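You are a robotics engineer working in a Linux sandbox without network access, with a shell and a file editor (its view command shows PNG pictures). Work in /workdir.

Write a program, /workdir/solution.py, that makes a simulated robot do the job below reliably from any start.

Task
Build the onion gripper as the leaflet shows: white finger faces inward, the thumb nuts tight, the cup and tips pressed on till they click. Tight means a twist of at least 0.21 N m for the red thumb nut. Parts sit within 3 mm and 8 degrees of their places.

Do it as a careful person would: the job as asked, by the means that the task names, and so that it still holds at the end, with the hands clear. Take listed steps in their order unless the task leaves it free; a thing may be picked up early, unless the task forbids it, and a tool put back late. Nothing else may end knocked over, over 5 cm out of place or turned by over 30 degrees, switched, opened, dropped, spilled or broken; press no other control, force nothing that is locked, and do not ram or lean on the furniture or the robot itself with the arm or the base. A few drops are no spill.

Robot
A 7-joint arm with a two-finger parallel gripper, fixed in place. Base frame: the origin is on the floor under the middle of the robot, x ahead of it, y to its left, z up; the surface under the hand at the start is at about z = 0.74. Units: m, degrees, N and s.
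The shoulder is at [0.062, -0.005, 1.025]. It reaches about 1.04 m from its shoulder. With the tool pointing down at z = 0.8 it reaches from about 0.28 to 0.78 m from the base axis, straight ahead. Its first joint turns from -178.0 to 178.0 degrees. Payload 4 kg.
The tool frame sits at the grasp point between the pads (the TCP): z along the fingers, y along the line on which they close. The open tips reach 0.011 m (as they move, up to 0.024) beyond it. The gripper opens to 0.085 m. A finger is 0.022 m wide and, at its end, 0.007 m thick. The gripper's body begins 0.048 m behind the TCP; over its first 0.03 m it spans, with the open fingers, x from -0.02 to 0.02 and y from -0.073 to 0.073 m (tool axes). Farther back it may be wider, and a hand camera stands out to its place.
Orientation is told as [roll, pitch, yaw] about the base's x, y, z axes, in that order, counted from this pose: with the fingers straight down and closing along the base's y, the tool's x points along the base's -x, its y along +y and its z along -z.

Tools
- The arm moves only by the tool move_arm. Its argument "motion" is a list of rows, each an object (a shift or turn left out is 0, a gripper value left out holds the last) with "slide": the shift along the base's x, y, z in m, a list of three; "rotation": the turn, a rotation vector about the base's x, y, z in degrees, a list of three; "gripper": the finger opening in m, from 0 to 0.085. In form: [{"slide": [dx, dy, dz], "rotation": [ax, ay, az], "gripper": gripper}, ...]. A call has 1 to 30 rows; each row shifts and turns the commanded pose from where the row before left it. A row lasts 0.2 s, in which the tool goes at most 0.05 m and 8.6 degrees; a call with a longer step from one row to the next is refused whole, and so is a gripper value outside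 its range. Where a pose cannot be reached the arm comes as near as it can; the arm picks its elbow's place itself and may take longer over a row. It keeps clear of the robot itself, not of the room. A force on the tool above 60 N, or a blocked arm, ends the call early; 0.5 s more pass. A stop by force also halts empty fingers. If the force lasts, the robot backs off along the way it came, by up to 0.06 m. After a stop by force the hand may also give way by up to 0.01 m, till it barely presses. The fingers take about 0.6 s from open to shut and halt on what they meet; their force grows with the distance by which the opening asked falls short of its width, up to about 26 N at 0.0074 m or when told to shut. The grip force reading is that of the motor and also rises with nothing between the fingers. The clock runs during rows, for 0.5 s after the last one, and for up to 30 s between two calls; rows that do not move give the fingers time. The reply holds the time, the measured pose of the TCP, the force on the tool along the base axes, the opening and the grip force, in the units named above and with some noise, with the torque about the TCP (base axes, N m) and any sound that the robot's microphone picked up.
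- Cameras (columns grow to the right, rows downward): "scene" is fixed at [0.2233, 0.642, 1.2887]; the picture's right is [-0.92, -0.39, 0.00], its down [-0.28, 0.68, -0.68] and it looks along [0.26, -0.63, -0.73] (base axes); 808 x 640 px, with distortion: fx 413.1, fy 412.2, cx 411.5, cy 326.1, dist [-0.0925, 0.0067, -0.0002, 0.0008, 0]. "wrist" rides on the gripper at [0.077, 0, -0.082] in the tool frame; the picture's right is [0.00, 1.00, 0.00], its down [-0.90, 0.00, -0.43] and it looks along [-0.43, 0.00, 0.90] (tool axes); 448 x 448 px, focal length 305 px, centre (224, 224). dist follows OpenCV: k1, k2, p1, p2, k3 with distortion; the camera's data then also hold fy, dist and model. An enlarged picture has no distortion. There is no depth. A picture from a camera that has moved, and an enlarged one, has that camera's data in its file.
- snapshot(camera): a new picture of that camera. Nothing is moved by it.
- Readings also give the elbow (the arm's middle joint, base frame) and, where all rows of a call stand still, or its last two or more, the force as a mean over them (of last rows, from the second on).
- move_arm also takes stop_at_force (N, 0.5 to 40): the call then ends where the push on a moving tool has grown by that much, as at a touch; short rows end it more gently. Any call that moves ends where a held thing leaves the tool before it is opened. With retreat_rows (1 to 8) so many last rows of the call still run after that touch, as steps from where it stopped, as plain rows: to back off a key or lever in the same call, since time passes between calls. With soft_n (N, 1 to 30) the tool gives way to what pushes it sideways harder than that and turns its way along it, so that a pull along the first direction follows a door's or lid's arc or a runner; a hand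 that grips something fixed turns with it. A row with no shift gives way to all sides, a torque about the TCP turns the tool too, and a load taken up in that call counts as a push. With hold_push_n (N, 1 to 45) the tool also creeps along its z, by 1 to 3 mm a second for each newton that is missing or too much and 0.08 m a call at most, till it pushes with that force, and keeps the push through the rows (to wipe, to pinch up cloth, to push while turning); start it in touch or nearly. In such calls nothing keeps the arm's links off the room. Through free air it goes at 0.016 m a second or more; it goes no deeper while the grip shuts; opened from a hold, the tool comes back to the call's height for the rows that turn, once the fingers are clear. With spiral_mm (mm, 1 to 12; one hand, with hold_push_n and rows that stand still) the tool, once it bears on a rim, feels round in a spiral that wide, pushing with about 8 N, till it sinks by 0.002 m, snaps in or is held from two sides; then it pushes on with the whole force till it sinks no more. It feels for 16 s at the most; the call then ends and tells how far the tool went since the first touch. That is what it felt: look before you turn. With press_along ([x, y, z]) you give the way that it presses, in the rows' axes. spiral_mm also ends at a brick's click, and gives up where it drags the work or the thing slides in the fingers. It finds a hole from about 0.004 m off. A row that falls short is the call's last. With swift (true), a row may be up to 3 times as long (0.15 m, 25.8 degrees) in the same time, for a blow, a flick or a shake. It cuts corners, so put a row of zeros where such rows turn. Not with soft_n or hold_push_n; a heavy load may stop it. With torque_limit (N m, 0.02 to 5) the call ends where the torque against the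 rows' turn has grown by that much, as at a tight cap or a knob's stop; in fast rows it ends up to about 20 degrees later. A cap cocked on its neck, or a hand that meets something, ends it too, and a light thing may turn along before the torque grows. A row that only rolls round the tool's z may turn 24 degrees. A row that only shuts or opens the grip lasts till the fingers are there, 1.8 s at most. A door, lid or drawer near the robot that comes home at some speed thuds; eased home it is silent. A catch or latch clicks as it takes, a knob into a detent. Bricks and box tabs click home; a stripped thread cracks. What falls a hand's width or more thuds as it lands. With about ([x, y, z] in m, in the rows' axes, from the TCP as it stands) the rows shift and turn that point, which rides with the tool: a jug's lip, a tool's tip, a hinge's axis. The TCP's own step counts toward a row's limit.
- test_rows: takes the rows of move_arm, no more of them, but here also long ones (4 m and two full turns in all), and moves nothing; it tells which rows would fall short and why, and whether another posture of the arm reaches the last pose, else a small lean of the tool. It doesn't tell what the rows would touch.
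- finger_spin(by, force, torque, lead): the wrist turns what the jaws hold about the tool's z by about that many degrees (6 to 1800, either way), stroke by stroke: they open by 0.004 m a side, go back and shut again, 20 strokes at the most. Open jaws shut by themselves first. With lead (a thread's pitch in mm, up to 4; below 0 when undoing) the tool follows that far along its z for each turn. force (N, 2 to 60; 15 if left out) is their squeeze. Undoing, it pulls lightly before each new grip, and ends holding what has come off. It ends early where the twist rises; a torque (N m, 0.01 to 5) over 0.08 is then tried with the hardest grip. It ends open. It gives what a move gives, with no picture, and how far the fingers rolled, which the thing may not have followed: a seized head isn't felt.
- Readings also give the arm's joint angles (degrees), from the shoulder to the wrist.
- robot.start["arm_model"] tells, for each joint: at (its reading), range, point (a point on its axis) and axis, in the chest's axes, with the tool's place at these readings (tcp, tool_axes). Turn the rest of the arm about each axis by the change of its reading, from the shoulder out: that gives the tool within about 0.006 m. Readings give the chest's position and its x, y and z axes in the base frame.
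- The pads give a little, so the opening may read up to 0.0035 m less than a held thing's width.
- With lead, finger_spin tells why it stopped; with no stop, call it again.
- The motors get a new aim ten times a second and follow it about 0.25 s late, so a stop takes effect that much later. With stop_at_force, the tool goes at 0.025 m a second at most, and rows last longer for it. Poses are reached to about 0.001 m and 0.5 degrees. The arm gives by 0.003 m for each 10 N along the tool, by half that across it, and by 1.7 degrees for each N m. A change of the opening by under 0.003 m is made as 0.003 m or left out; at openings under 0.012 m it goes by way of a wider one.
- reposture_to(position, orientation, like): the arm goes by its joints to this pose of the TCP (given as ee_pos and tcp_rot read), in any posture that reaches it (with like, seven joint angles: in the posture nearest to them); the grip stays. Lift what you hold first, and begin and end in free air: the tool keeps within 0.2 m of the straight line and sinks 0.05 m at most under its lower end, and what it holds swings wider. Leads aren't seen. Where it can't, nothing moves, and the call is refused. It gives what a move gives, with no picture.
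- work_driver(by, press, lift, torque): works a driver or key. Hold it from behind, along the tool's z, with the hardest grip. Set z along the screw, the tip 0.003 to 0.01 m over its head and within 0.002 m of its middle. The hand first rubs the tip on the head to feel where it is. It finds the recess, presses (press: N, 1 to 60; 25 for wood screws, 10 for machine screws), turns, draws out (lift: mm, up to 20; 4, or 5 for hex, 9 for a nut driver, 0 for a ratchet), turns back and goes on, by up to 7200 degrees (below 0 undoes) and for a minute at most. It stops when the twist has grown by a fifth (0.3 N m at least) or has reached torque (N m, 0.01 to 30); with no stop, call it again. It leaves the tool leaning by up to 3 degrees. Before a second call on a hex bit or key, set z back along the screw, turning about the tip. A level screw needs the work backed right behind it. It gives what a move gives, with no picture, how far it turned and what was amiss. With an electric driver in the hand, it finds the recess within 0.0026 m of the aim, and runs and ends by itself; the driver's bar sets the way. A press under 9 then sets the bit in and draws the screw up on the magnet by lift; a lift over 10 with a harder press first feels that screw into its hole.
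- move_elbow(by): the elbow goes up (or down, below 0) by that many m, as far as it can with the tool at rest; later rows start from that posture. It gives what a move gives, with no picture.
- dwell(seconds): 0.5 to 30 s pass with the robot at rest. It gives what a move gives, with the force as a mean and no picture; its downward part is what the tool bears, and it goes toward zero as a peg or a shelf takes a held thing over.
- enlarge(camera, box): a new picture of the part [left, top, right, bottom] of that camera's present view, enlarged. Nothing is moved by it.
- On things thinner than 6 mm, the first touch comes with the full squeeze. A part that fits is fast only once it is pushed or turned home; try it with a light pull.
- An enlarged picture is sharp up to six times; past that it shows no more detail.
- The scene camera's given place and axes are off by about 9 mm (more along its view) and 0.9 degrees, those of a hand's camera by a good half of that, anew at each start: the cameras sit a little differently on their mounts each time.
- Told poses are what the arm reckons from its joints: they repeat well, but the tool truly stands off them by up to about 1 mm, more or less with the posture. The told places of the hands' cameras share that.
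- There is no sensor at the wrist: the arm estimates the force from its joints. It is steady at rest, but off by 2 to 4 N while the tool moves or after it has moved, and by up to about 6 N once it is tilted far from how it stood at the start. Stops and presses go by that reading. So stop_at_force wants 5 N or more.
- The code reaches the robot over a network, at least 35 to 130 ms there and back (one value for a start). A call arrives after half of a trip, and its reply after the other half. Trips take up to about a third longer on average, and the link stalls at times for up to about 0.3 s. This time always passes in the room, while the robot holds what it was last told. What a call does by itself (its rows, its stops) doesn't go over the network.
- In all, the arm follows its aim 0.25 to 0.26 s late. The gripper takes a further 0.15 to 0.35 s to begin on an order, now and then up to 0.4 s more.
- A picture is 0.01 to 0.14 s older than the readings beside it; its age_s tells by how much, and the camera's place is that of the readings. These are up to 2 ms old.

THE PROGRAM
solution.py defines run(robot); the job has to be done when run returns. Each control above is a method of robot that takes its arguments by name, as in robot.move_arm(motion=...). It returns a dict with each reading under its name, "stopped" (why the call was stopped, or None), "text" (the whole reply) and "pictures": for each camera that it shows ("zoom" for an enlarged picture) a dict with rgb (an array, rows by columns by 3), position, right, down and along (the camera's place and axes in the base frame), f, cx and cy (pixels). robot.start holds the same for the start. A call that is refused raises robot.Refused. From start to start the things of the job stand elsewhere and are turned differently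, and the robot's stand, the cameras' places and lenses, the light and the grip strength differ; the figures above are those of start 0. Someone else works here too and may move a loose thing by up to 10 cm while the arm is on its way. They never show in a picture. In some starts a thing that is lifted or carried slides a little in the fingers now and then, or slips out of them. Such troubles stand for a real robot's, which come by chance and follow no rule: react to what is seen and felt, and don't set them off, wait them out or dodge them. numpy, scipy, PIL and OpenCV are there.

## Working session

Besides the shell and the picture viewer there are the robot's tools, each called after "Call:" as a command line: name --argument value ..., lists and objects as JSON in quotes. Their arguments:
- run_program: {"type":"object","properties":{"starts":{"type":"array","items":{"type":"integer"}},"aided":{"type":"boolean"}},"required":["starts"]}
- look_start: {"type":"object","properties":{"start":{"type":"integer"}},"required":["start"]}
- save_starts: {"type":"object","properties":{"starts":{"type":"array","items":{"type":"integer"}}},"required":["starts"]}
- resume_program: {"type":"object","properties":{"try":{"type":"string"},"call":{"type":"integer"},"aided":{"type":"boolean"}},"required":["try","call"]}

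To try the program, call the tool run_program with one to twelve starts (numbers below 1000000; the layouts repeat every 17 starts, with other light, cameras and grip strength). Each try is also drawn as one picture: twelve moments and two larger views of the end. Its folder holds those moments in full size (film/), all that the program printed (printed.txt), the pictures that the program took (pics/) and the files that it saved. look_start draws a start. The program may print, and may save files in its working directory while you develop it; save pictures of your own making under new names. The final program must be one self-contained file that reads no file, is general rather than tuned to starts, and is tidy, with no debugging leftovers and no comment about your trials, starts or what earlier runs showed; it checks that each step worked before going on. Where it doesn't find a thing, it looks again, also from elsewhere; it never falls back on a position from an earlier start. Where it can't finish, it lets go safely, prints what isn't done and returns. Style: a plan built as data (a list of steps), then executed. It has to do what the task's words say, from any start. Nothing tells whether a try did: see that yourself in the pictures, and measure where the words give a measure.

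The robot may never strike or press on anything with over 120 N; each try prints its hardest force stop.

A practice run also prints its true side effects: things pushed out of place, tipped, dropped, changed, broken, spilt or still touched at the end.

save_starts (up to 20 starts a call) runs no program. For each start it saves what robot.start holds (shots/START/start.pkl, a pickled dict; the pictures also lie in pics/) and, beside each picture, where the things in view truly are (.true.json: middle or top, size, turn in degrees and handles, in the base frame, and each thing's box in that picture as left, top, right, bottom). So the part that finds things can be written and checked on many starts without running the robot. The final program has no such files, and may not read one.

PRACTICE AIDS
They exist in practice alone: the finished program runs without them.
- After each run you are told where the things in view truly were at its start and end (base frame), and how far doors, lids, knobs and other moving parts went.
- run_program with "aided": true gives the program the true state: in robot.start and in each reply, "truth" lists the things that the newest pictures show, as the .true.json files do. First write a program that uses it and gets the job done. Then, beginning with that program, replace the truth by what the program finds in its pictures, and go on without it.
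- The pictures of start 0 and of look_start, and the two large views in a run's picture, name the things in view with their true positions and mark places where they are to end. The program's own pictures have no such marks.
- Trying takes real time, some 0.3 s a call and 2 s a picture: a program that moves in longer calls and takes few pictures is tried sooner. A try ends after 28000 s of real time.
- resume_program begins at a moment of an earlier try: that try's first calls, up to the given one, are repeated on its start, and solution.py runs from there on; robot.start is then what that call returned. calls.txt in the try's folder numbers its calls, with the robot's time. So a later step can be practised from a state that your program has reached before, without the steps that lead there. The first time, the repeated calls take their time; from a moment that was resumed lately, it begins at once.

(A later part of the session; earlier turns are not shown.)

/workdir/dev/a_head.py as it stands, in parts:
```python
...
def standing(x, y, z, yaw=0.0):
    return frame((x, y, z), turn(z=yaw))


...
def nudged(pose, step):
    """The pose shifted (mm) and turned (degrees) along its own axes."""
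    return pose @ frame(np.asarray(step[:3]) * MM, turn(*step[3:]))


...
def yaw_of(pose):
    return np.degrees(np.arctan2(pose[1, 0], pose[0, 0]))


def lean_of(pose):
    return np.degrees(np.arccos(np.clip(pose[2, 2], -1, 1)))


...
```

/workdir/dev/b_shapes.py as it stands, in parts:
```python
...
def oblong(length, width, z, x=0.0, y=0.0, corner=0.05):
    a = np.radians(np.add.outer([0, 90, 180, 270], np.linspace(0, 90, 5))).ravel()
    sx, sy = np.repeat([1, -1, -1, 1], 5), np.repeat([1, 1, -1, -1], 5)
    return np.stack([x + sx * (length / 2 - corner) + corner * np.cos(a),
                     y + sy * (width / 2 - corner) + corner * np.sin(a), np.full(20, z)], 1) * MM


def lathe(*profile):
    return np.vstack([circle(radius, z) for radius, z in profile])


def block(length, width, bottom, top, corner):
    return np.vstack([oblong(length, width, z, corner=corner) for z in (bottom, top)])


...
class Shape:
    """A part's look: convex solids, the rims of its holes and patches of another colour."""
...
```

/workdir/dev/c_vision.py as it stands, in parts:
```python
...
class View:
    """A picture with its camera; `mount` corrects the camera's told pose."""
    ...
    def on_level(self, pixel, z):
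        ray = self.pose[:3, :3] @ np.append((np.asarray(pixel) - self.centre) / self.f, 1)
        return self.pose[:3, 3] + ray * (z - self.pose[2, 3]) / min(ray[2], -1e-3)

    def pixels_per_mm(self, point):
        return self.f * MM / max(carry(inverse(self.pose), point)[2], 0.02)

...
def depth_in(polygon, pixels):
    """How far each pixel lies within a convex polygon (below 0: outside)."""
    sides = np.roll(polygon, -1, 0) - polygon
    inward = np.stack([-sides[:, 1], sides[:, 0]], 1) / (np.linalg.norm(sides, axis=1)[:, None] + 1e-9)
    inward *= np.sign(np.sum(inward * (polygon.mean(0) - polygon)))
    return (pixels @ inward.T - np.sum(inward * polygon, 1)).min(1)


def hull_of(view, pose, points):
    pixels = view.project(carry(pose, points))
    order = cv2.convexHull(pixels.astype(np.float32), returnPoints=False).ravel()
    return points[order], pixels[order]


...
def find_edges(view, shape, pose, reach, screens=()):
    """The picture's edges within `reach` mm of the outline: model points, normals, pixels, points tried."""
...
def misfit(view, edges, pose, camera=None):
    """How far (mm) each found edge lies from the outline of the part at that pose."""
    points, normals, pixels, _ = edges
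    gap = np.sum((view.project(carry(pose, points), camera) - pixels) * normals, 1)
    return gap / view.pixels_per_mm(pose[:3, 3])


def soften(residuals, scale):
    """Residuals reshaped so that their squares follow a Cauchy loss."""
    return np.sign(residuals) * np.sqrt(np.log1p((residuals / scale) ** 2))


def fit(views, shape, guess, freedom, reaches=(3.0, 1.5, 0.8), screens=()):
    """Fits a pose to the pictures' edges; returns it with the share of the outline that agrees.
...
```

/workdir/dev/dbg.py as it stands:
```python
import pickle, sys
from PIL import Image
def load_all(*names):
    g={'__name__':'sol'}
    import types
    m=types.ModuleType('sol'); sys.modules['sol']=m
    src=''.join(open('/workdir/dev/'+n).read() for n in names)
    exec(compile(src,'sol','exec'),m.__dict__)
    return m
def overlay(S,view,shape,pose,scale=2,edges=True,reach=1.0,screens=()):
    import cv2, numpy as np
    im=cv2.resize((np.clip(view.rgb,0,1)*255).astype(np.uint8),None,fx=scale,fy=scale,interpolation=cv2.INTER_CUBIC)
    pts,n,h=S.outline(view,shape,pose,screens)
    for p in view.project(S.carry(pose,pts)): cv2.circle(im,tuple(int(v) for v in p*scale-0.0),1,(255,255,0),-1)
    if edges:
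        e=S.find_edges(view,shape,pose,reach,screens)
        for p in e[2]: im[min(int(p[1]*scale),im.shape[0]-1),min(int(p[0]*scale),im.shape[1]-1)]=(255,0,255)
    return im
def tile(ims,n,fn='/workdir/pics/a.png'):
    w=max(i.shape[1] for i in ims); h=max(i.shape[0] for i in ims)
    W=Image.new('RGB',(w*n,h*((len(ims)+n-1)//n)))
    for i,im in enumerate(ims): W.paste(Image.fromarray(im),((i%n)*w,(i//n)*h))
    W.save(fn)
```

View /workdir/pics/a.png

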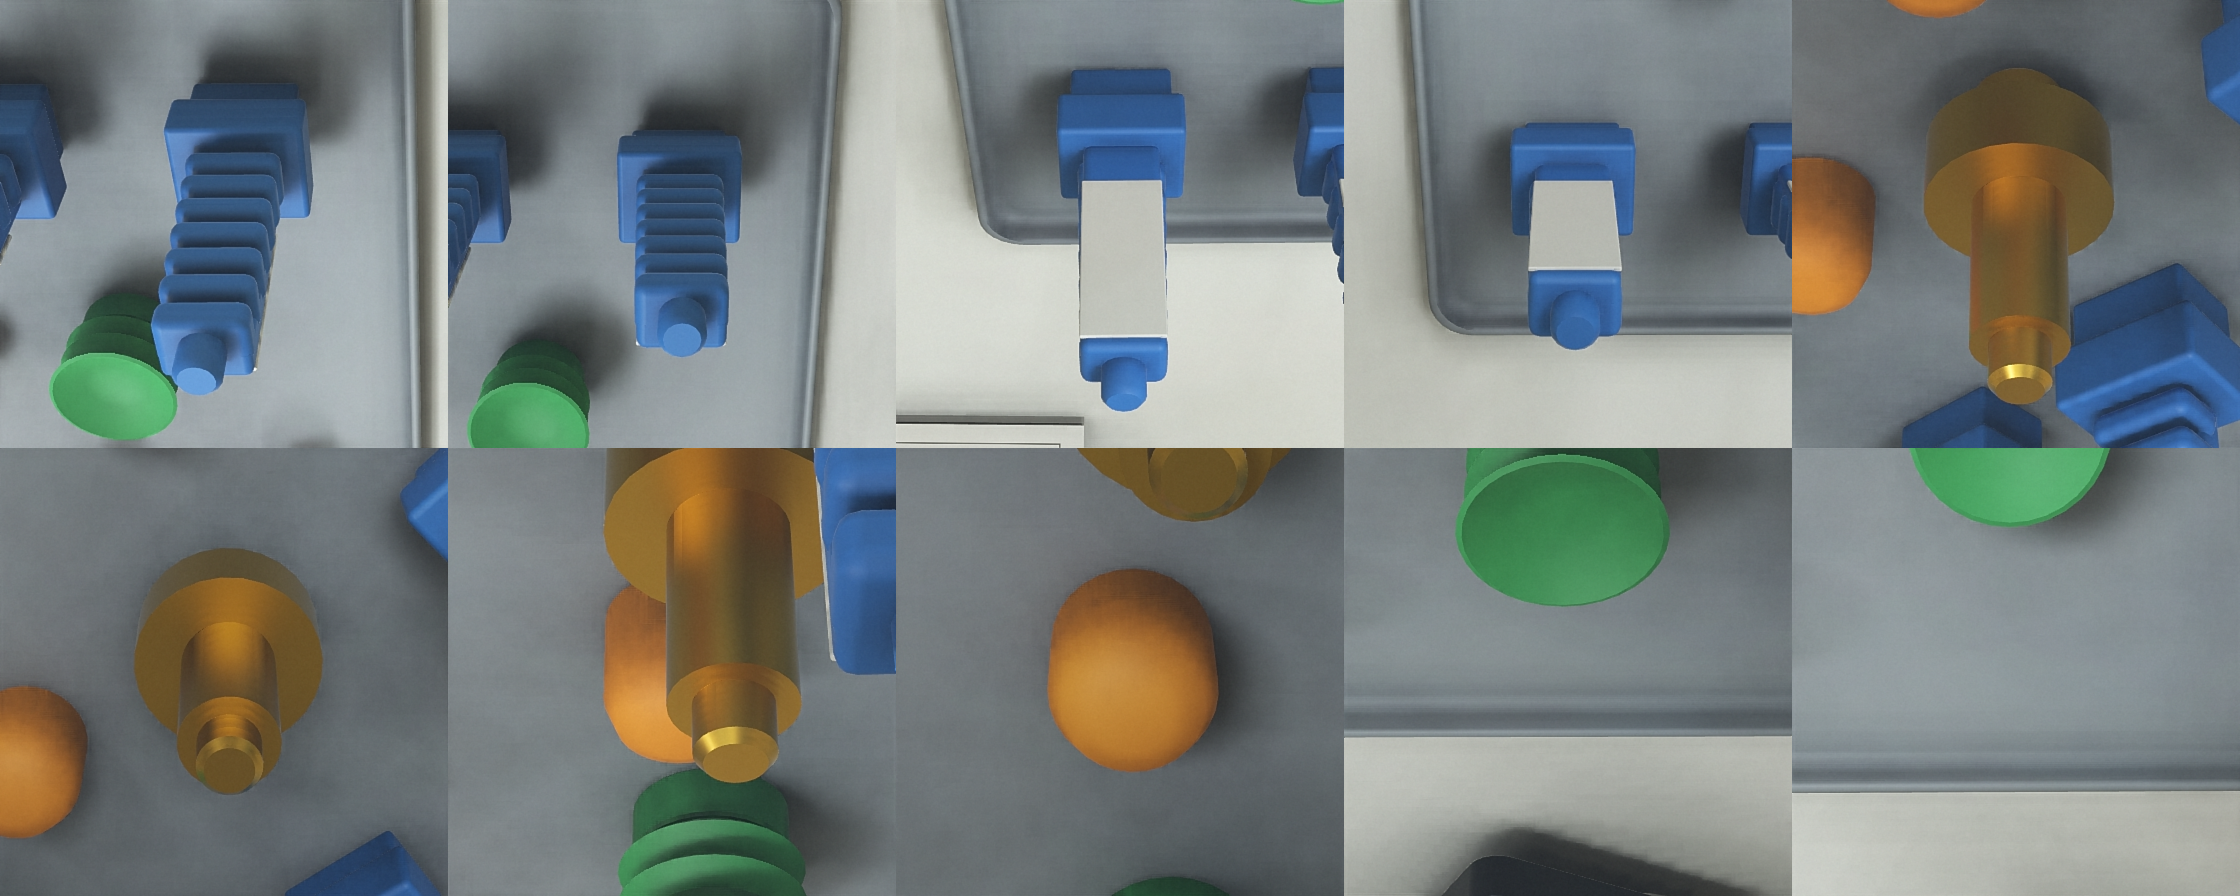

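```bash
cd /workdir/dev; cat > t2.py <<'EOF'
from dbg import *
import numpy as np, time
S=load_all('a_head.py','b_shapes.py','c_vision.py')
L=pickle.load(open('../runs/004_start13/log.pkl','rb'))
vs=[S.View(c) for t,p,R,c in L if t=='cal']
g=S.standing(0.473,0.261,0.74,-165)
ps=[]
for v in vs:
    p,q=S.fit([v],S.PALM,g,[10,10,10,2,2,3],(6,3,1.5,0.8)); print(p[:3,3],S.yaw_of(p),S.lean_of(p),q); ps.append(p)
E=[S.find_edges(v,S.PALM,p,0.8) for v,p in zip(vs,ps)]
def res(x):
    m=S.nudged(np.eye(4),x[:6]); p=S.nudged(g,[x[6],x[7],0,0,0,x[8]])
    return np.concatenate([S.soften(S.misfit(v,e,p,v.told@m),0.3) for v,e in zip(vs,E)])
r=S.least_squares(res,np.zeros(9)); print(r.x)
m=S.nudged(np.eye(4),r.x[:6]); pp=S.nudged(g,[r.x[6],r.x[7],0,0,0,r.x[8]])
for v in vs:
    v.pose=v.told@m
    p,q=S.fit([v],S.PALM,pp,[10,10,10,0,0,3]); print('   ',p[:3,3],S.yaw_of(p),q)
pickle.dump(m,open('m13.pkl','wb'))
ims=[]
for name,shape,gs in (('finger',S.FINGER,S.standing(0.389,0.441,0.744,-47)),('stem',S.STEM,S.standing(0.239,0.496,0.744)),('tip',S.TIP,S.standing(0.266,0.457,0.744))):
    vv=[S.View(c,m) for t,p,R,c in L if t==name]
    if name=='tip': vv=vv[1:]
    p,q=S.fit(vv,shape,gs,[5,5,0,0,0,5 if name=='finger' else 0]); print(name,p[:3,3],S.yaw_of(p),q)
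    ims+=[overlay(S,v,shape,p,edges=False) for v in vv]
ims=[ims[i] for i in (0,2,3,4,5,6)]
tile(ims,3)
EOF
python3 t2.py
```

```text
[0.47169664 0.26085804 0.74386945] -165.2791695155445 0.2999975294525342 0.9674556213017751
[0.47169273 0.26085718 0.74294845] -165.3195288384475 0.5779187949111805 0.9585798816568047
[0.47280006 0.26157586 0.7434264 ] -165.28000015895063 0.5276687400785423 0.863013698630137
[0.4729965  0.25961052 0.74462402] -165.3524149992872 0.5402206267414167 0.9914529914529915
[0.47297989 0.25943731 0.74415628] -165.28091601532788 0.5049765838851795 0.9887640449438202
[0.47305382 0.26096242 0.74425564] -165.30240053484283 0.5228853607378313 0.984375
[-1.65362301 -2.58415761  3.91912174 -0.41639151  0.26188495  0.10562362
  1.06918969  0.5674075  -0.29075428]
    [0.47223185 0.26003324 0.73967774] -165.30889989627192 0.9584569732937686
    [0.47235519 0.26002018 0.73930071] -165.28054274023873 0.9585798816568047
    [0.47210239 0.25994577 0.73966672] -165.28555819421626 0.8625429553264605
    [0.47206732 0.26027434 0.74013237] -165.33062898826546 0.9914529914529915
    [0.47210205 0.26006153 0.74018202] -165.24713080011549 0.9887323943661972
    [0.47216491 0.26029744 0.73991706] -165.2889690721585 0.984375
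finger [0.38822258 0.44025886 0.744     ] -46.666551195152074 0.5134228187919463
stem [0.23927825 0.49534702 0.744     ] 0.0 0.37327188940092165
tip [0.26627617 0.45682159 0.744     ] 0.0 0.6
```

View /workdir/pics/a.png

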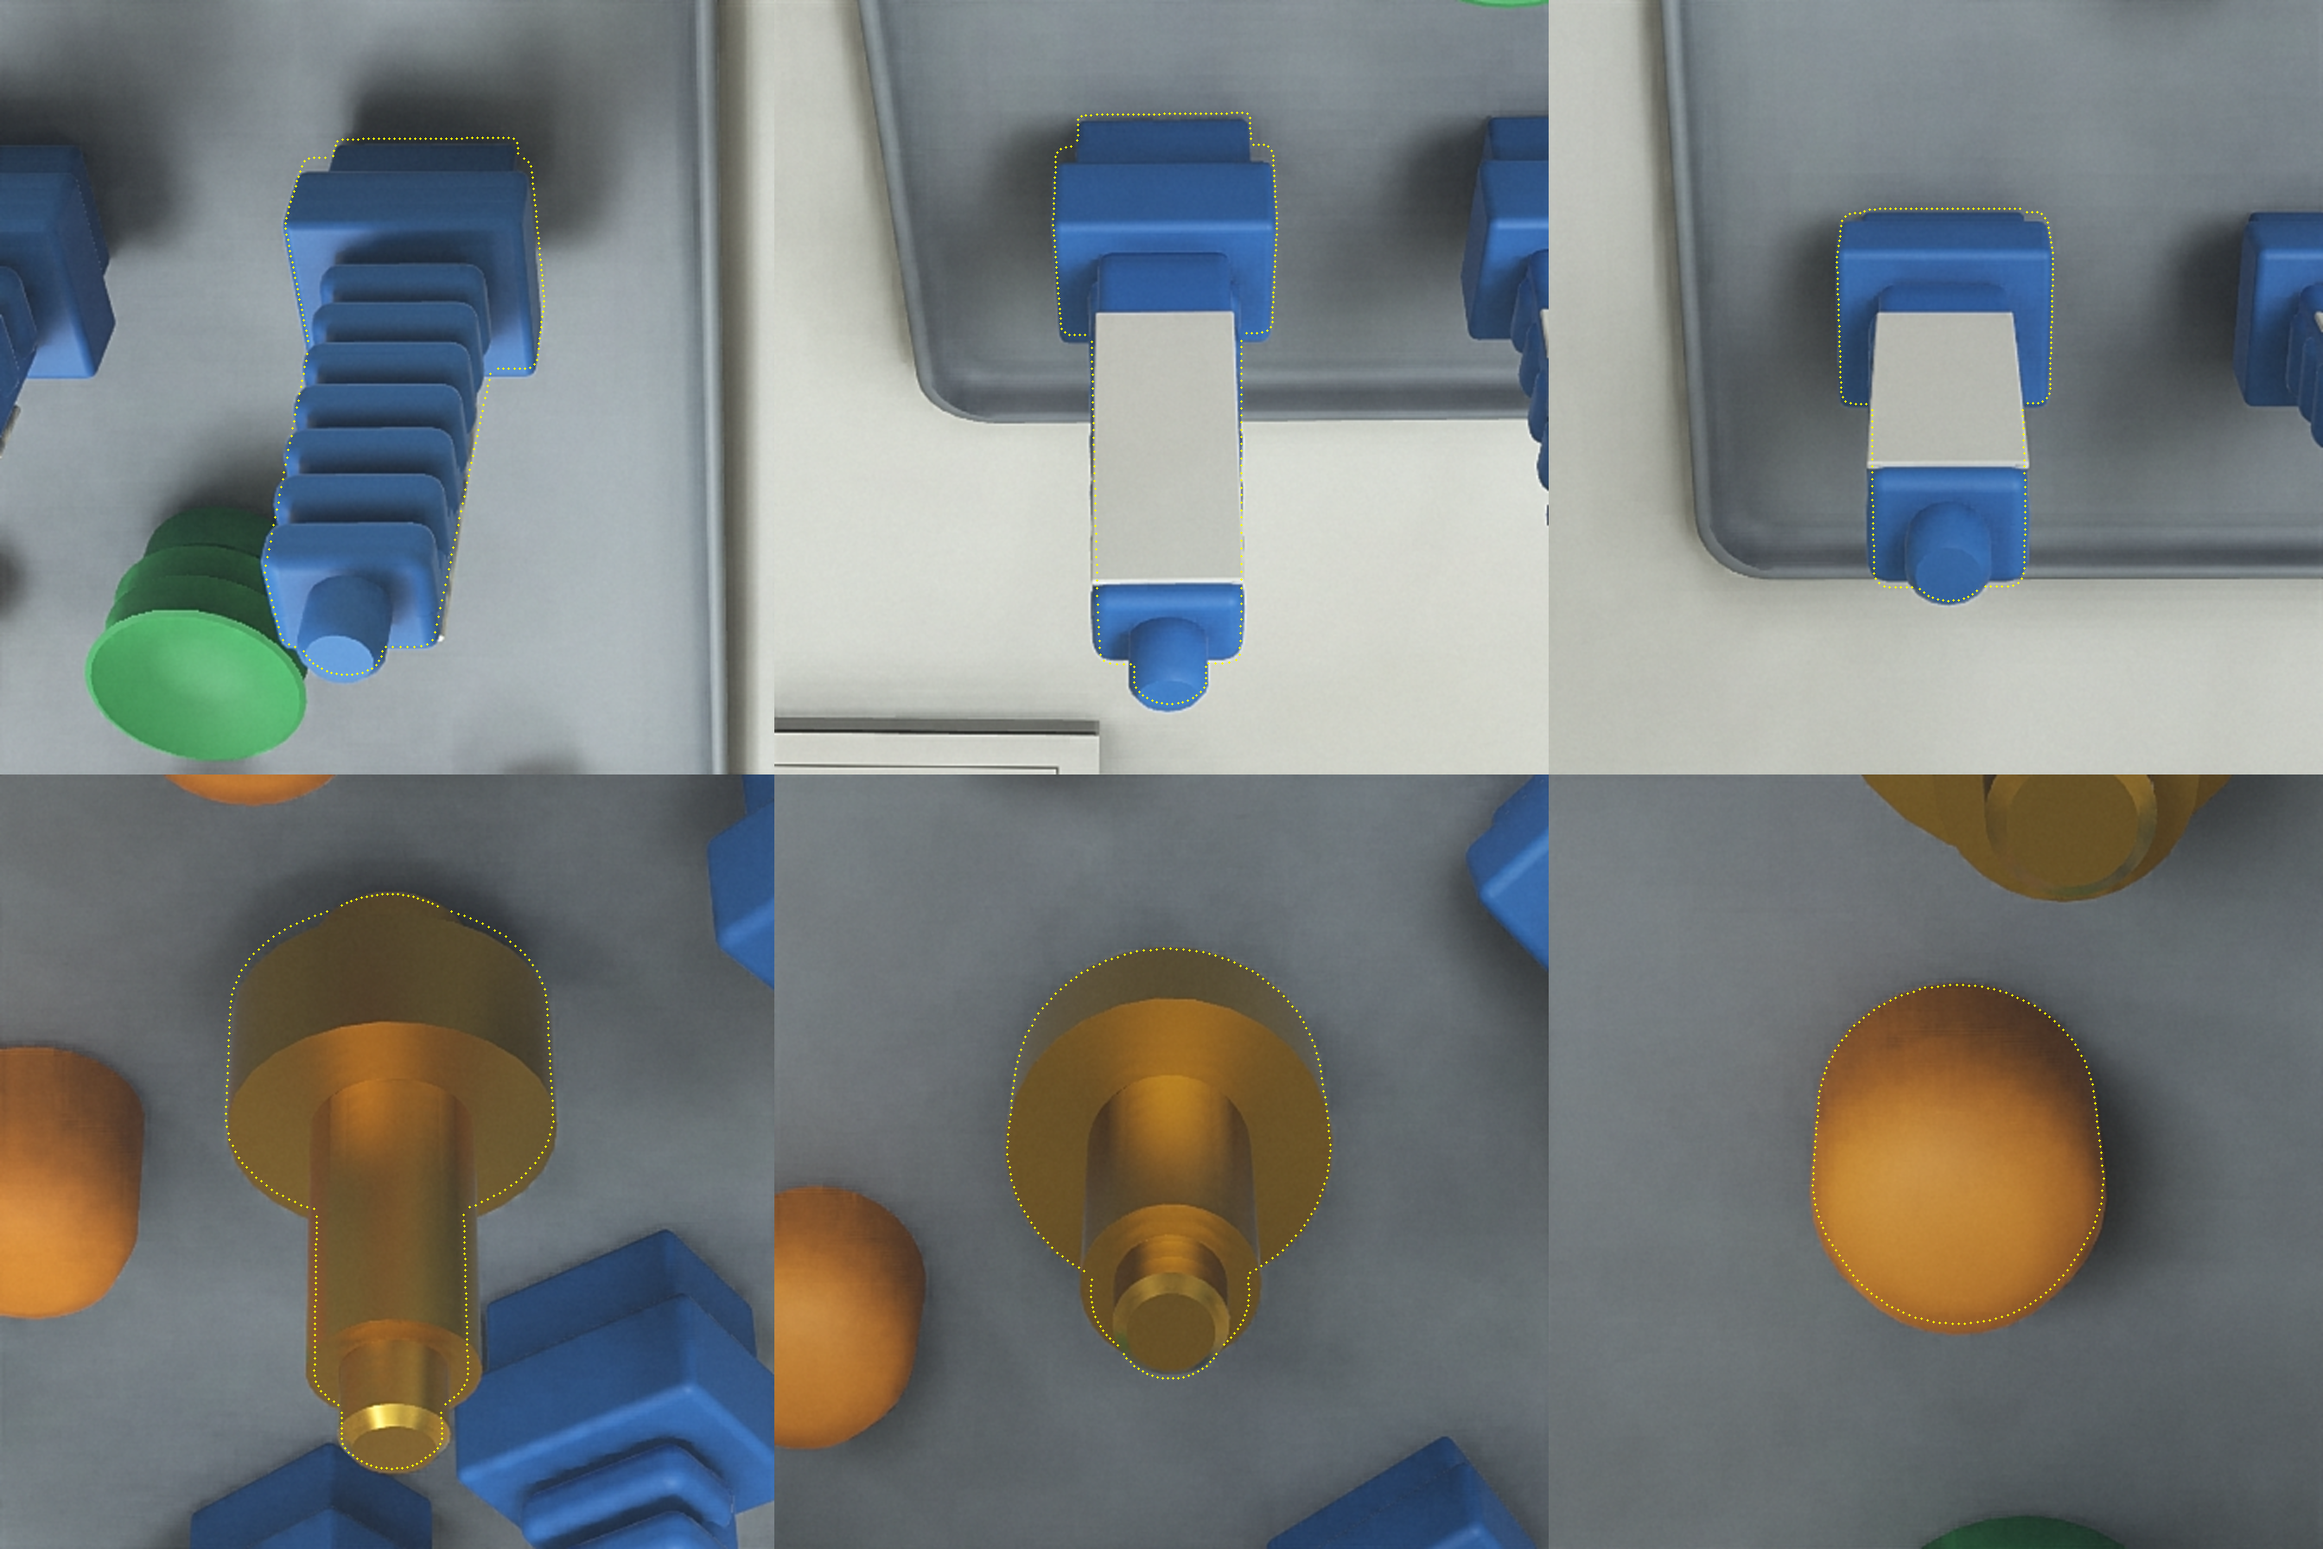

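```bash
cd /workdir/dev; cat > t3.py <<'EOF'
from dbg import *
import numpy as np, time
S=load_all('a_head.py','b_shapes.py','c_vision.py')
from sol import *
L=pickle.load(open('../runs/004_start13/log.pkl','rb'))
L3=pickle.load(open('../runs/003_start13/log.pkl','rb'))
m=pickle.load(open('m13.pkl','rb'))
def sd(view,shape,pose,px):
    return np.max([depth_in(hull_of(view,pose,s)[1],px) for s in shape.solids],0)/view.pixels_per_mm(pose[:3,3])
def pfit(make,x0,views,g,yaw=False,sig=1.0):
    x0=np.array([0,0,0]+list(x0),float); x=x0.copy()
    P=lambda x: nudged(g,[x[0],x[1],0,0,0,x[2]*yaw])
    for reach in (2.5,2,1.5,1,0.8,0.6):
        E=[find_edges(v,make(*x[3:]),P(x),reach) for v in views]
        def res(x):
            sh=make(*x[3:])
            return np.concatenate([soften(sd(v,sh,P(x),e[2]),reach/3) for v,e in zip(views,E)]+[(x-x0)[3:]/sig,x[:3]/10])
        x=least_squares(res,x,diff_step=None,max_nfev=20,jac=lambda x:np.stack([(res(x+np.eye(len(x))[i]*0.02)-res(x-np.eye(len(x))[i]*0.02))/0.04 for i in range(len(x))],1)).x
    print(np.round(x,2), P(x)[:3,3]); return make(*x[3:]),P(x)
ims=[]
vv=[View(c,m) for t,p,R,c in L if t=='stem']+[View(c,m) for t,p,R,c in L if t=='tip'][:1]
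mk=lambda pr,c0,c1,cr,sr,sh,nr,ch: Shape('brass',[lathe((pr-1,0),(pr,1),(pr,c0)),lathe((cr,c0),(cr,c1)),lathe((sr,c1),(sr,sh)),lathe((nr,sh),(nr,62-ch),(nr-ch,62))])
sh,p=pfit(mk,[8,12,26,16,8,54,5,1.2],vv,standing(0.239,0.4955,0.744)); ims+=[overlay(S,v,sh,p,edges=False) for v in vv[:2]]
vv=[View(c,m) for t,p,R,c in L if t=='finger']+[View(c,m) for t,p,R,c in L3 if t=='fingerz']
def mk(fl,fw,c0,c1,cl,cw,bl,bw,tl,tw,th,nr,ch):
    return Shape('blue',[block(fl,fw,0,c0,1),np.vstack([block(cl,cw,c0+1,c1-1,2),block(cl-2,cw-2,c0,c1,1)]),np.vstack([oblong(bl,bw,c1,corner=2),oblong(tl,tw,th-1,corner=2),oblong(tl-2,tw-2,th,corner=1)]),lathe((nr,th),(nr,94-ch),(nr-ch,94))],
      patches=[np.vstack([oblong(19,1,z,y=y) for z,y in((38,-9),(84,-8))])])
sh,p=pfit(mk,[26,20,12,26,32,26,22,17,19,15,86,5,1.2],vv,standing(0.3885,0.4405,0.744,-47),True); ims+=[overlay(S,v,sh,p,edges=False) for v in (vv[0],vv[2],vv[4])]
vv=[View(c,m) for t,p,R,c in L if t=='tip']
mk=lambda r,h,r1,r2,r3: Shape('orange',[lathe((r,0),(r,h),(r1,18),(r2,21),(r3,23),(1,23.6))])
sh,p=pfit(mk,[11.5,14,10.6,8,4.5],vv,standing(0.266,0.457,0.744)); ims+=[overlay(S,v,sh,p,edges=False) for v in vv[1:]]
tile(ims,3)
c=[View(c,m) for t,p,R,c in L if t=='cup']
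print(c[0].on_level([218,82],0.774),c[1].on_level([218,78],0.774))
EOF
python3 t3.py
```

```text
[-9.100e-01 -3.000e-02 -0.000e+00  7.240e+00  1.257e+01  2.644e+01
  1.595e+01  7.870e+00  5.474e+01  4.810e+00  1.800e-01] [0.23809114 0.49546766 0.744     ]
[ 1.000e-02 -3.400e-01  3.000e-02  2.498e+01  1.896e+01  1.253e+01
  2.649e+01  3.191e+01  2.603e+01  2.158e+01  1.659e+01  1.937e+01
  1.430e+01  8.564e+01  4.710e+00  2.400e-01] [0.38826293 0.44026135 0.744     ]
[ 0.27 -0.25 -0.   11.66 15.03 10.62  9.31  4.5 ] [0.26627155 0.45675316 0.744     ]
[0.30545865 0.42369912 0.774     ] [0.31820422 0.41027835 0.774     ]
```

View /workdir/pics/a.png

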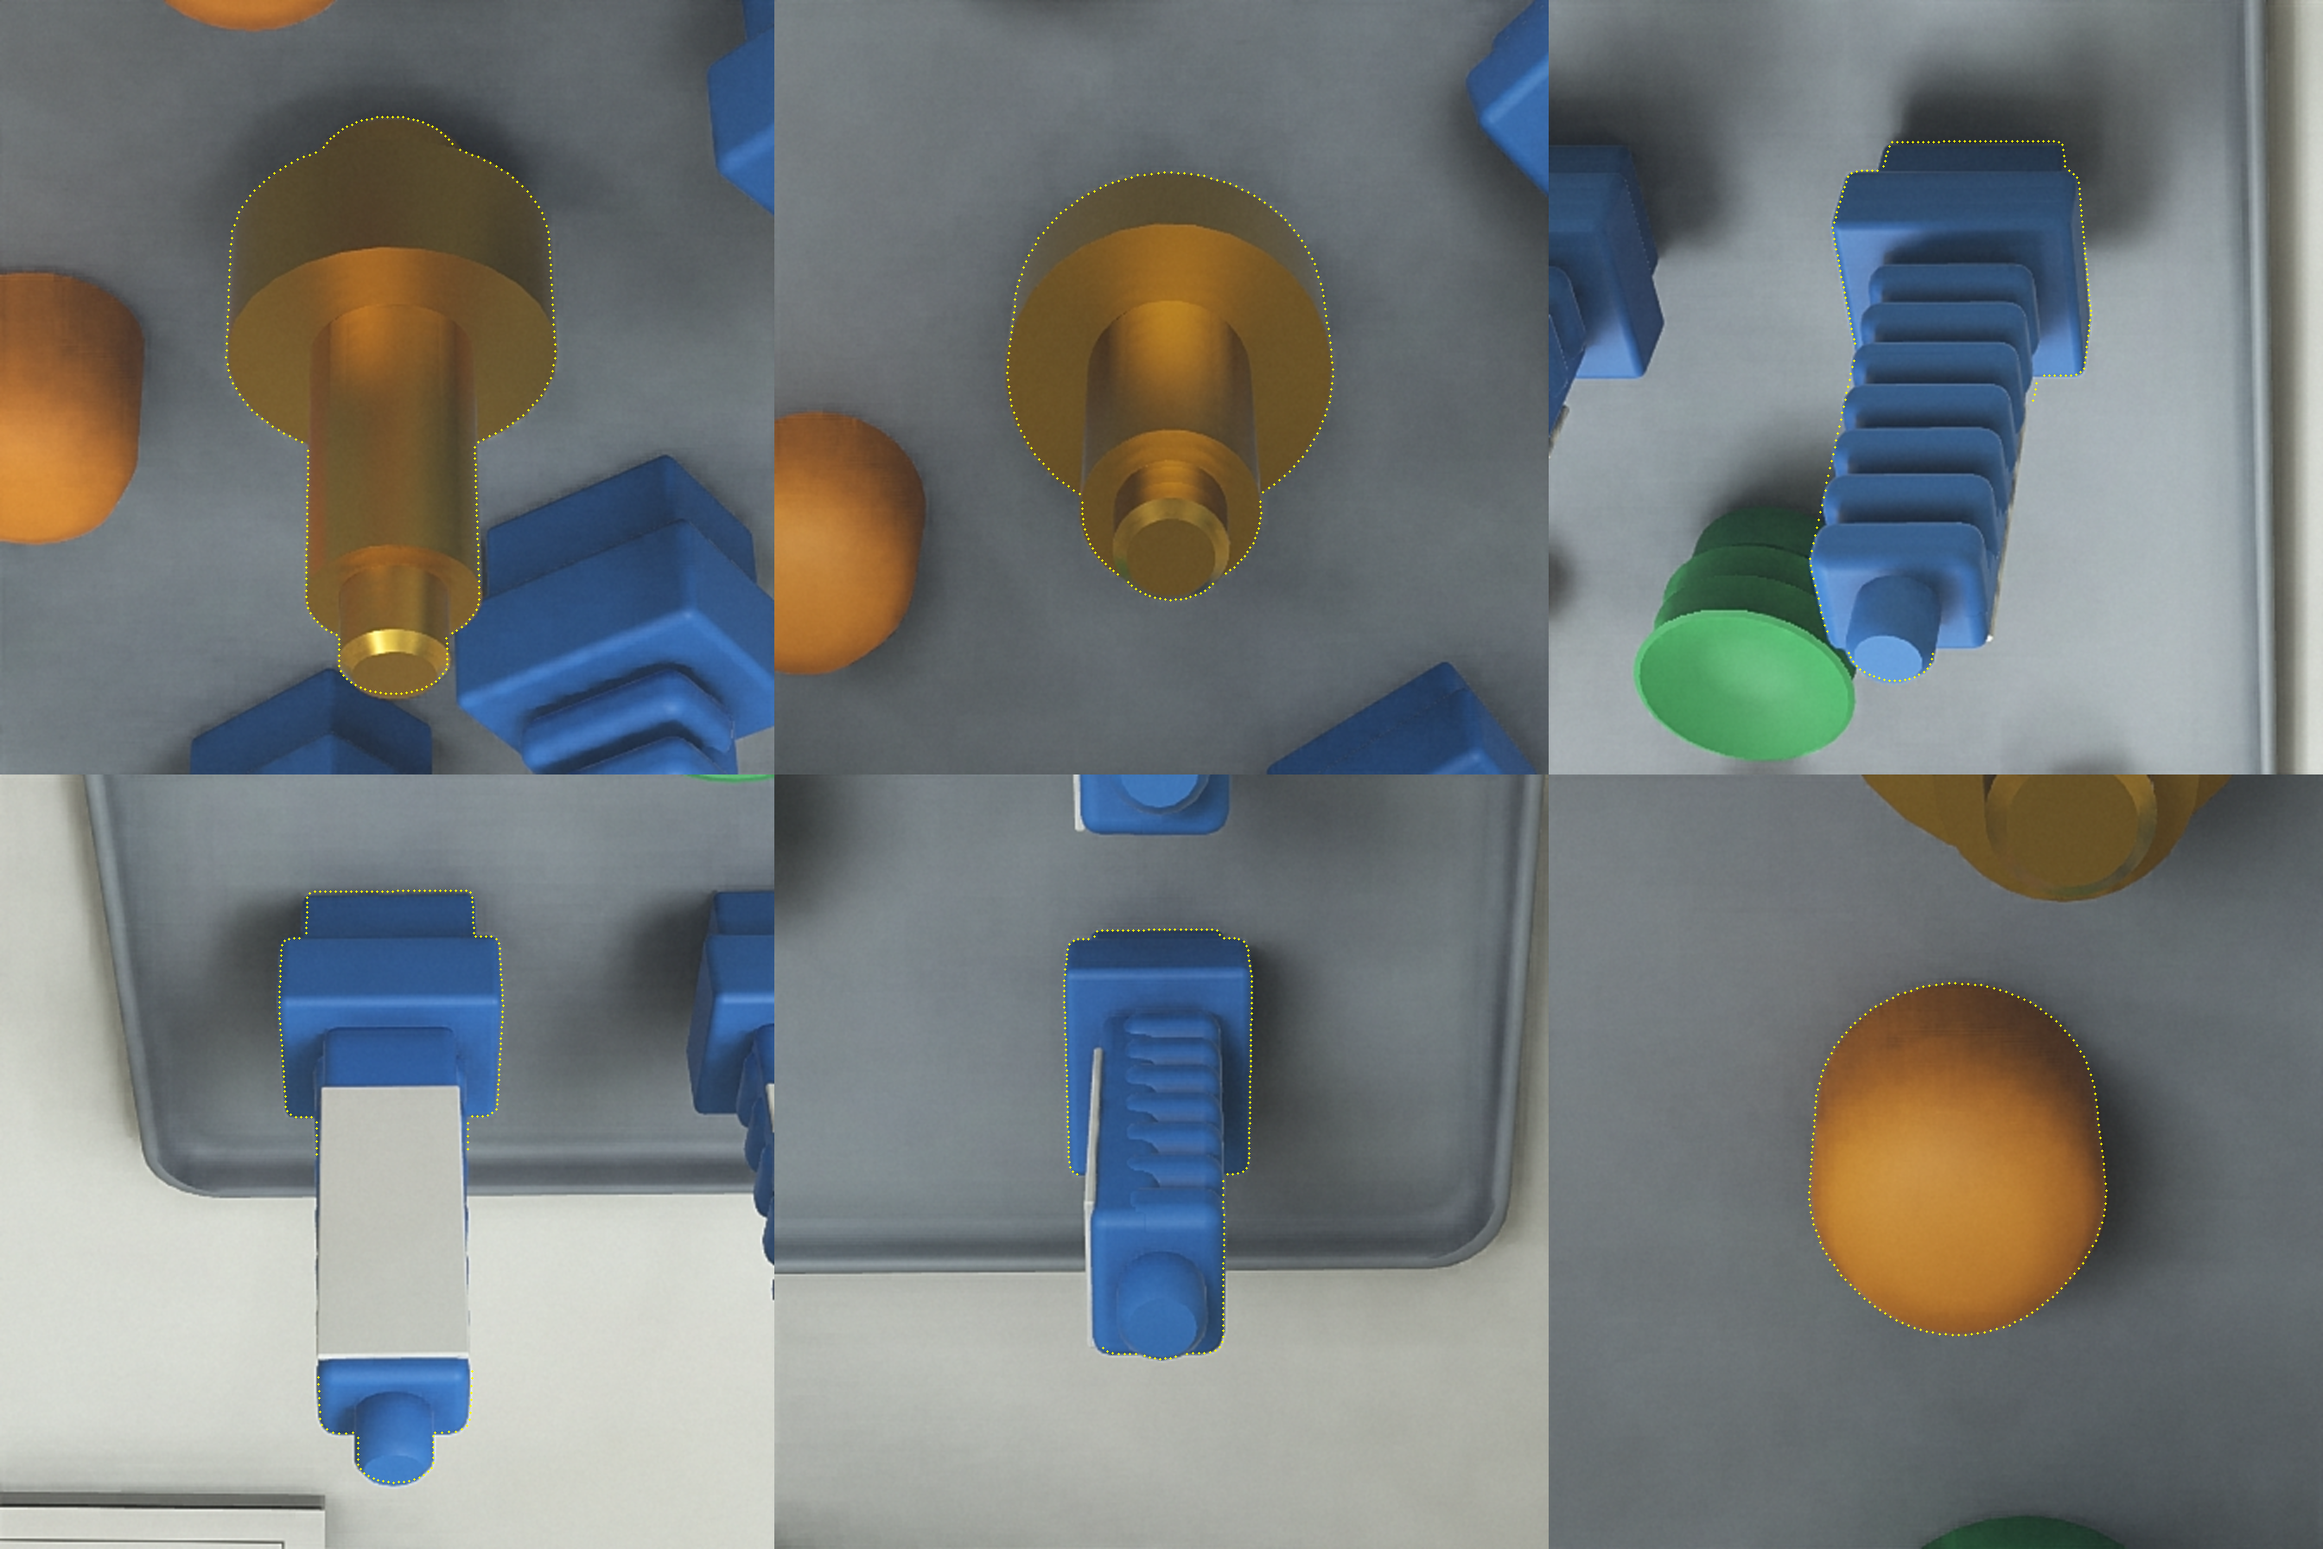

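```bash
cd /workdir; python3 -c "
import json, numpy as np
for s in range(17):
    t=json.load(open(f'shots/{s}/pics/000_scene.true.json'))['things']
    def reach(p):
        return np.hypot(p[0]-0.06,p[1])
    o={}
    for th in t: o.setdefault(th['name'].split()[-1],[]).append(round(reach(th['centre']),3))
    small=[th for th in t if th['name'] not in('gripper palm','clamp plate')]
    d=sorted((round(np.hypot(*(np.array(a['centre'])-b['centre'])[:2]),3),a['name'].split()[-1],b['name'].split()[-1]) for i,a in enumerate(small) for b in small[:i])
    print(s,{k:float(max(v)) for k,v in o.items()},[(float(a),b,c) for a,b,c in d[:2]],[ (th['name'],th['tilt']) for th in t if th['tilt']],[th['name'] for th in small if th['foot_top_z'][0]!=0.744])
"
```

```text
0 {'palm': 0.469, 'finger': 0.586, 'sleeve': 0.623, 'stem': 0.636, 'plate': 0.659, 'nut': 0.538, 'tip': 0.537} [(0.039, 'sleeve', 'sleeve'), (0.054, 'tip', 'finger')] [] ['suction stem']
1 {'palm': 0.473, 'finger': 0.666, 'sleeve': 0.658, 'stem': 0.553, 'plate': 0.7, 'nut': 0.574, 'tip': 0.552} [(0.041, 'sleeve', 'sleeve'), (0.052, 'nut', 'sleeve')] [] []
2 {'palm': 0.592, 'finger': 0.696, 'sleeve': 0.749, 'stem': 0.585, 'plate': 0.77, 'nut': 0.644, 'tip': 0.653} [(0.038, 'nut', 'sleeve'), (0.052, 'stem', 'finger')] [] []
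3 {'palm': 0.561, 'finger': 0.66, 'sleeve': 0.764, 'stem': 0.725, 'plate': 0.797, 'nut': 0.68, 'tip': 0.525} [(0.05, 'finger', 'finger'), (0.058, 'nut', 'sleeve')] [] ['suction stem']
4 {'palm': 0.413, 'finger': 0.593, 'sleeve': 0.624, 'stem': 0.537, 'plate': 0.659, 'nut': 0.538, 'tip': 0.492} [(0.043, 'nut', 'sleeve'), (0.045, 'sleeve', 'sleeve')] [] []
5 {'palm': 0.613, 'finger': 0.669, 'sleeve': 0.729, 'stem': 0.623, 'plate': 0.77, 'nut': 0.644, 'tip': 0.568} [(0.047, 'stem', 'finger'), (0.058, 'nut', 'sleeve')] [] []
6 {'palm': 0.451, 'finger': 0.599, 'sleeve': 0.699, 'stem': 0.54, 'plate': 0.729, 'nut': 0.614, 'tip': 0.536} [(0.034, 'sleeve', 'sleeve'), (0.049, 'tip', 'stem')] [] []
7 {'palm': 0.484, 'finger': 0.585, 'sleeve': 0.759, 'stem': 0.497, 'plate': 0.757, 'nut': 0.646, 'tip': 0.467} [(0.043, 'tip', 'finger'), (0.043, 'tip', 'tip')] [] []
8 {'palm': 0.405, 'finger': 0.553, 'sleeve': 0.607, 'stem': 0.646, 'plate': 0.658, 'nut': 0.538, 'tip': 0.596} [(0.046, 'tip', 'finger'), (0.049, 'nut', 'sleeve')] [] ['suction stem']
9 {'palm': 0.537, 'finger': 0.614, 'sleeve': 0.692, 'stem': 0.54, 'plate': 0.728, 'nut': 0.609, 'tip': 0.606} [(0.044, 'sleeve', 'sleeve'), (0.048, 'nut', 'sleeve')] [] []
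10 {'palm': 0.506, 'finger': 0.61, 'sleeve': 0.76, 'stem': 0.452, 'plate': 0.751, 'nut': 0.656, 'tip': 0.451} [(0.037, 'sleeve', 'sleeve'), (0.049, 'nut', 'sleeve')] [] ['bellows finger']
11 {'palm': 0.586, 'finger': 0.645, 'sleeve': 0.797, 'stem': 0.576, 'plate': 0.797, 'nut': 0.68, 'tip': 0.569} [(0.049, 'finger', 'finger'), (0.053, 'tip', 'stem')] [] []
12 {'palm': 0.489, 'finger': 0.697, 'sleeve': 0.687, 'stem': 0.577, 'plate': 0.73, 'nut': 0.602, 'tip': 0.758} [(0.043, 'nut', 'sleeve'), (0.05, 'sleeve', 'sleeve')] [] ['finger tip']
13 {'palm': 0.489, 'finger': 0.577, 'sleeve': 0.623, 'stem': 0.527, 'plate': 0.659, 'nut': 0.538, 'tip': 0.501} [(0.047, 'tip', 'stem'), (0.051, 'tip', 'stem')] [] []
14 {'palm': 0.459, 'finger': 0.522, 'stem': 0.429, 'plate': 0.698, 'nut': 0.669, 'tip': 0.409, 'cup': 0.414} [(0.059, 'finger', 'finger'), (0.06, 'tip', 'stem')] [] []
15 {'palm': 0.571, 'finger': 0.668, 'sleeve': 0.779, 'stem': 0.577, 'plate': 0.828, 'nut': 0.717, 'tip': 0.657} [(0.043, 'sleeve', 'sleeve'), (0.05, 'tip', 'tip')] [] []
16 {'palm': 0.658, 'finger': 0.709, 'sleeve': 0.734, 'stem': 0.636, 'plate': 0.788, 'nut': 0.65, 'tip': 0.764} [(0.034, 'sleeve', 'sleeve'), (0.05, 'finger', 'finger')] [] []
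```

```bash
cd /workdir/dev; cat > t4.py <<'EOF'
exec(open('t3.py').read().split("ims=[]")[0])
vv=[View(c,m) for t,p,R,c in L if t=='finger'][:1]+[View(c,m) for t,p,R,c in L if t=='cup']+[View(c,m) for t,p,R,c in L if t=='tip'][:1]+[View(c,m) for t,p,R,c in L if t=='finger'][1:2]
# triangulate cup top
best=None
for z in np.arange(0.765,0.79,0.0005):
    a=vv[0].on_level([113,395],z); b=vv[1].on_level([218,82],z); d=np.linalg.norm(a-b)
    if best is None or d<best[0]: best=(d,z,a,b)
print(best)
mk=lambda r0,h0,r1,h1,r2,h2,r3,h3: Shape('green',[lathe((r0,0),(r0,h0)),lathe((r1-4,h1-3.5),(r1,h1),(r1-4,h1+3.5)),lathe((r2-4,h2-3.5),(r2,h2),(r2-4,h2+3.5)),lathe((r3-5,h3-6),(r3,h3-0.5),(r3,h3))])
sh,p=pfit(mk,[14,9,16,14,16,22,17,(best[1]-0.7445)*1000],vv,standing(*best[2][:2],0.7445),sig=2)
ims=[overlay(S,v,sh,p,edges=False) for v in vv[:4]]
vv=[View(c,m) for t,p,R,c in L3 if t=='nutz']
p,q=fit(vv,NUT,standing(0.554,0.026,0.744),[5,5,5,0,0,0]); print(p[:3,3],q); ims+=[overlay(S,vv[0],NUT,p)]
vv=[View(c,m) for t,p,R,c in L3 if t=='sleevez']
p,q=fit(vv,SLEEVE,standing(0.551,0.111,0.744),[5,5,5,0,0,0]); print(p[:3,3],q); ims+=[overlay(S,vv[0],SLEEVE,p)]
vv=[View(c,m) for t,p,R,c in L3 if t=='platez']
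p,q=fit(vv,PLATE,standing(0.705,0.133,0.758,-45),[5,5,5,0,0,2]); print(p[:3,3],q)
for v in vv:
    e=find_edges(v,PLATE,p,0.8); mf=misfit(v,e,p); r_=np.abs(e[0][:,:2]).max(1); r2=np.abs(e[0][:,:2]).min(1)
    print('    outer',np.median(mf[r_>0.07]),'win',np.median(mf[(r_<0.07)&(r_>0.02)&(r2<0.03)]),'stud',np.median(mf[(r_<0.07)&(r2>0.03)]),'hole',np.median(mf[r_<0.02]), np.std(mf))
tile(ims,3)
EOF
python3 t4.py
```

```text
(np.float64(0.000153565986331307), np.float64(0.7729999999999991), array([0.30610878, 0.42310986, 0.773     ]), array([0.30613751, 0.42295901, 0.773     ]))
[ 0.27 -0.31  0.   13.8   9.   16.51 13.62 16.51 20.85 17.45 29.5 ] [0.30637788 0.42280415 0.7445    ]
[0.55509688 0.02436669 0.74084624] 0.6330275229357798
[0.55061868 0.11050487 0.74437795] 1.0
[0.70432502 0.13219492 0.75839152] 0.9909729187562688
    outer 0.08480477311879225 win 0.09681006605399062 stud -0.004827456104126419 hole 0.08868885950945936 0.23085469404426878
    outer -0.03762364984661588 win 0.055943849424269415 stud -0.03417056766948781 hole 0.07908603217396884 0.133472086500886
```

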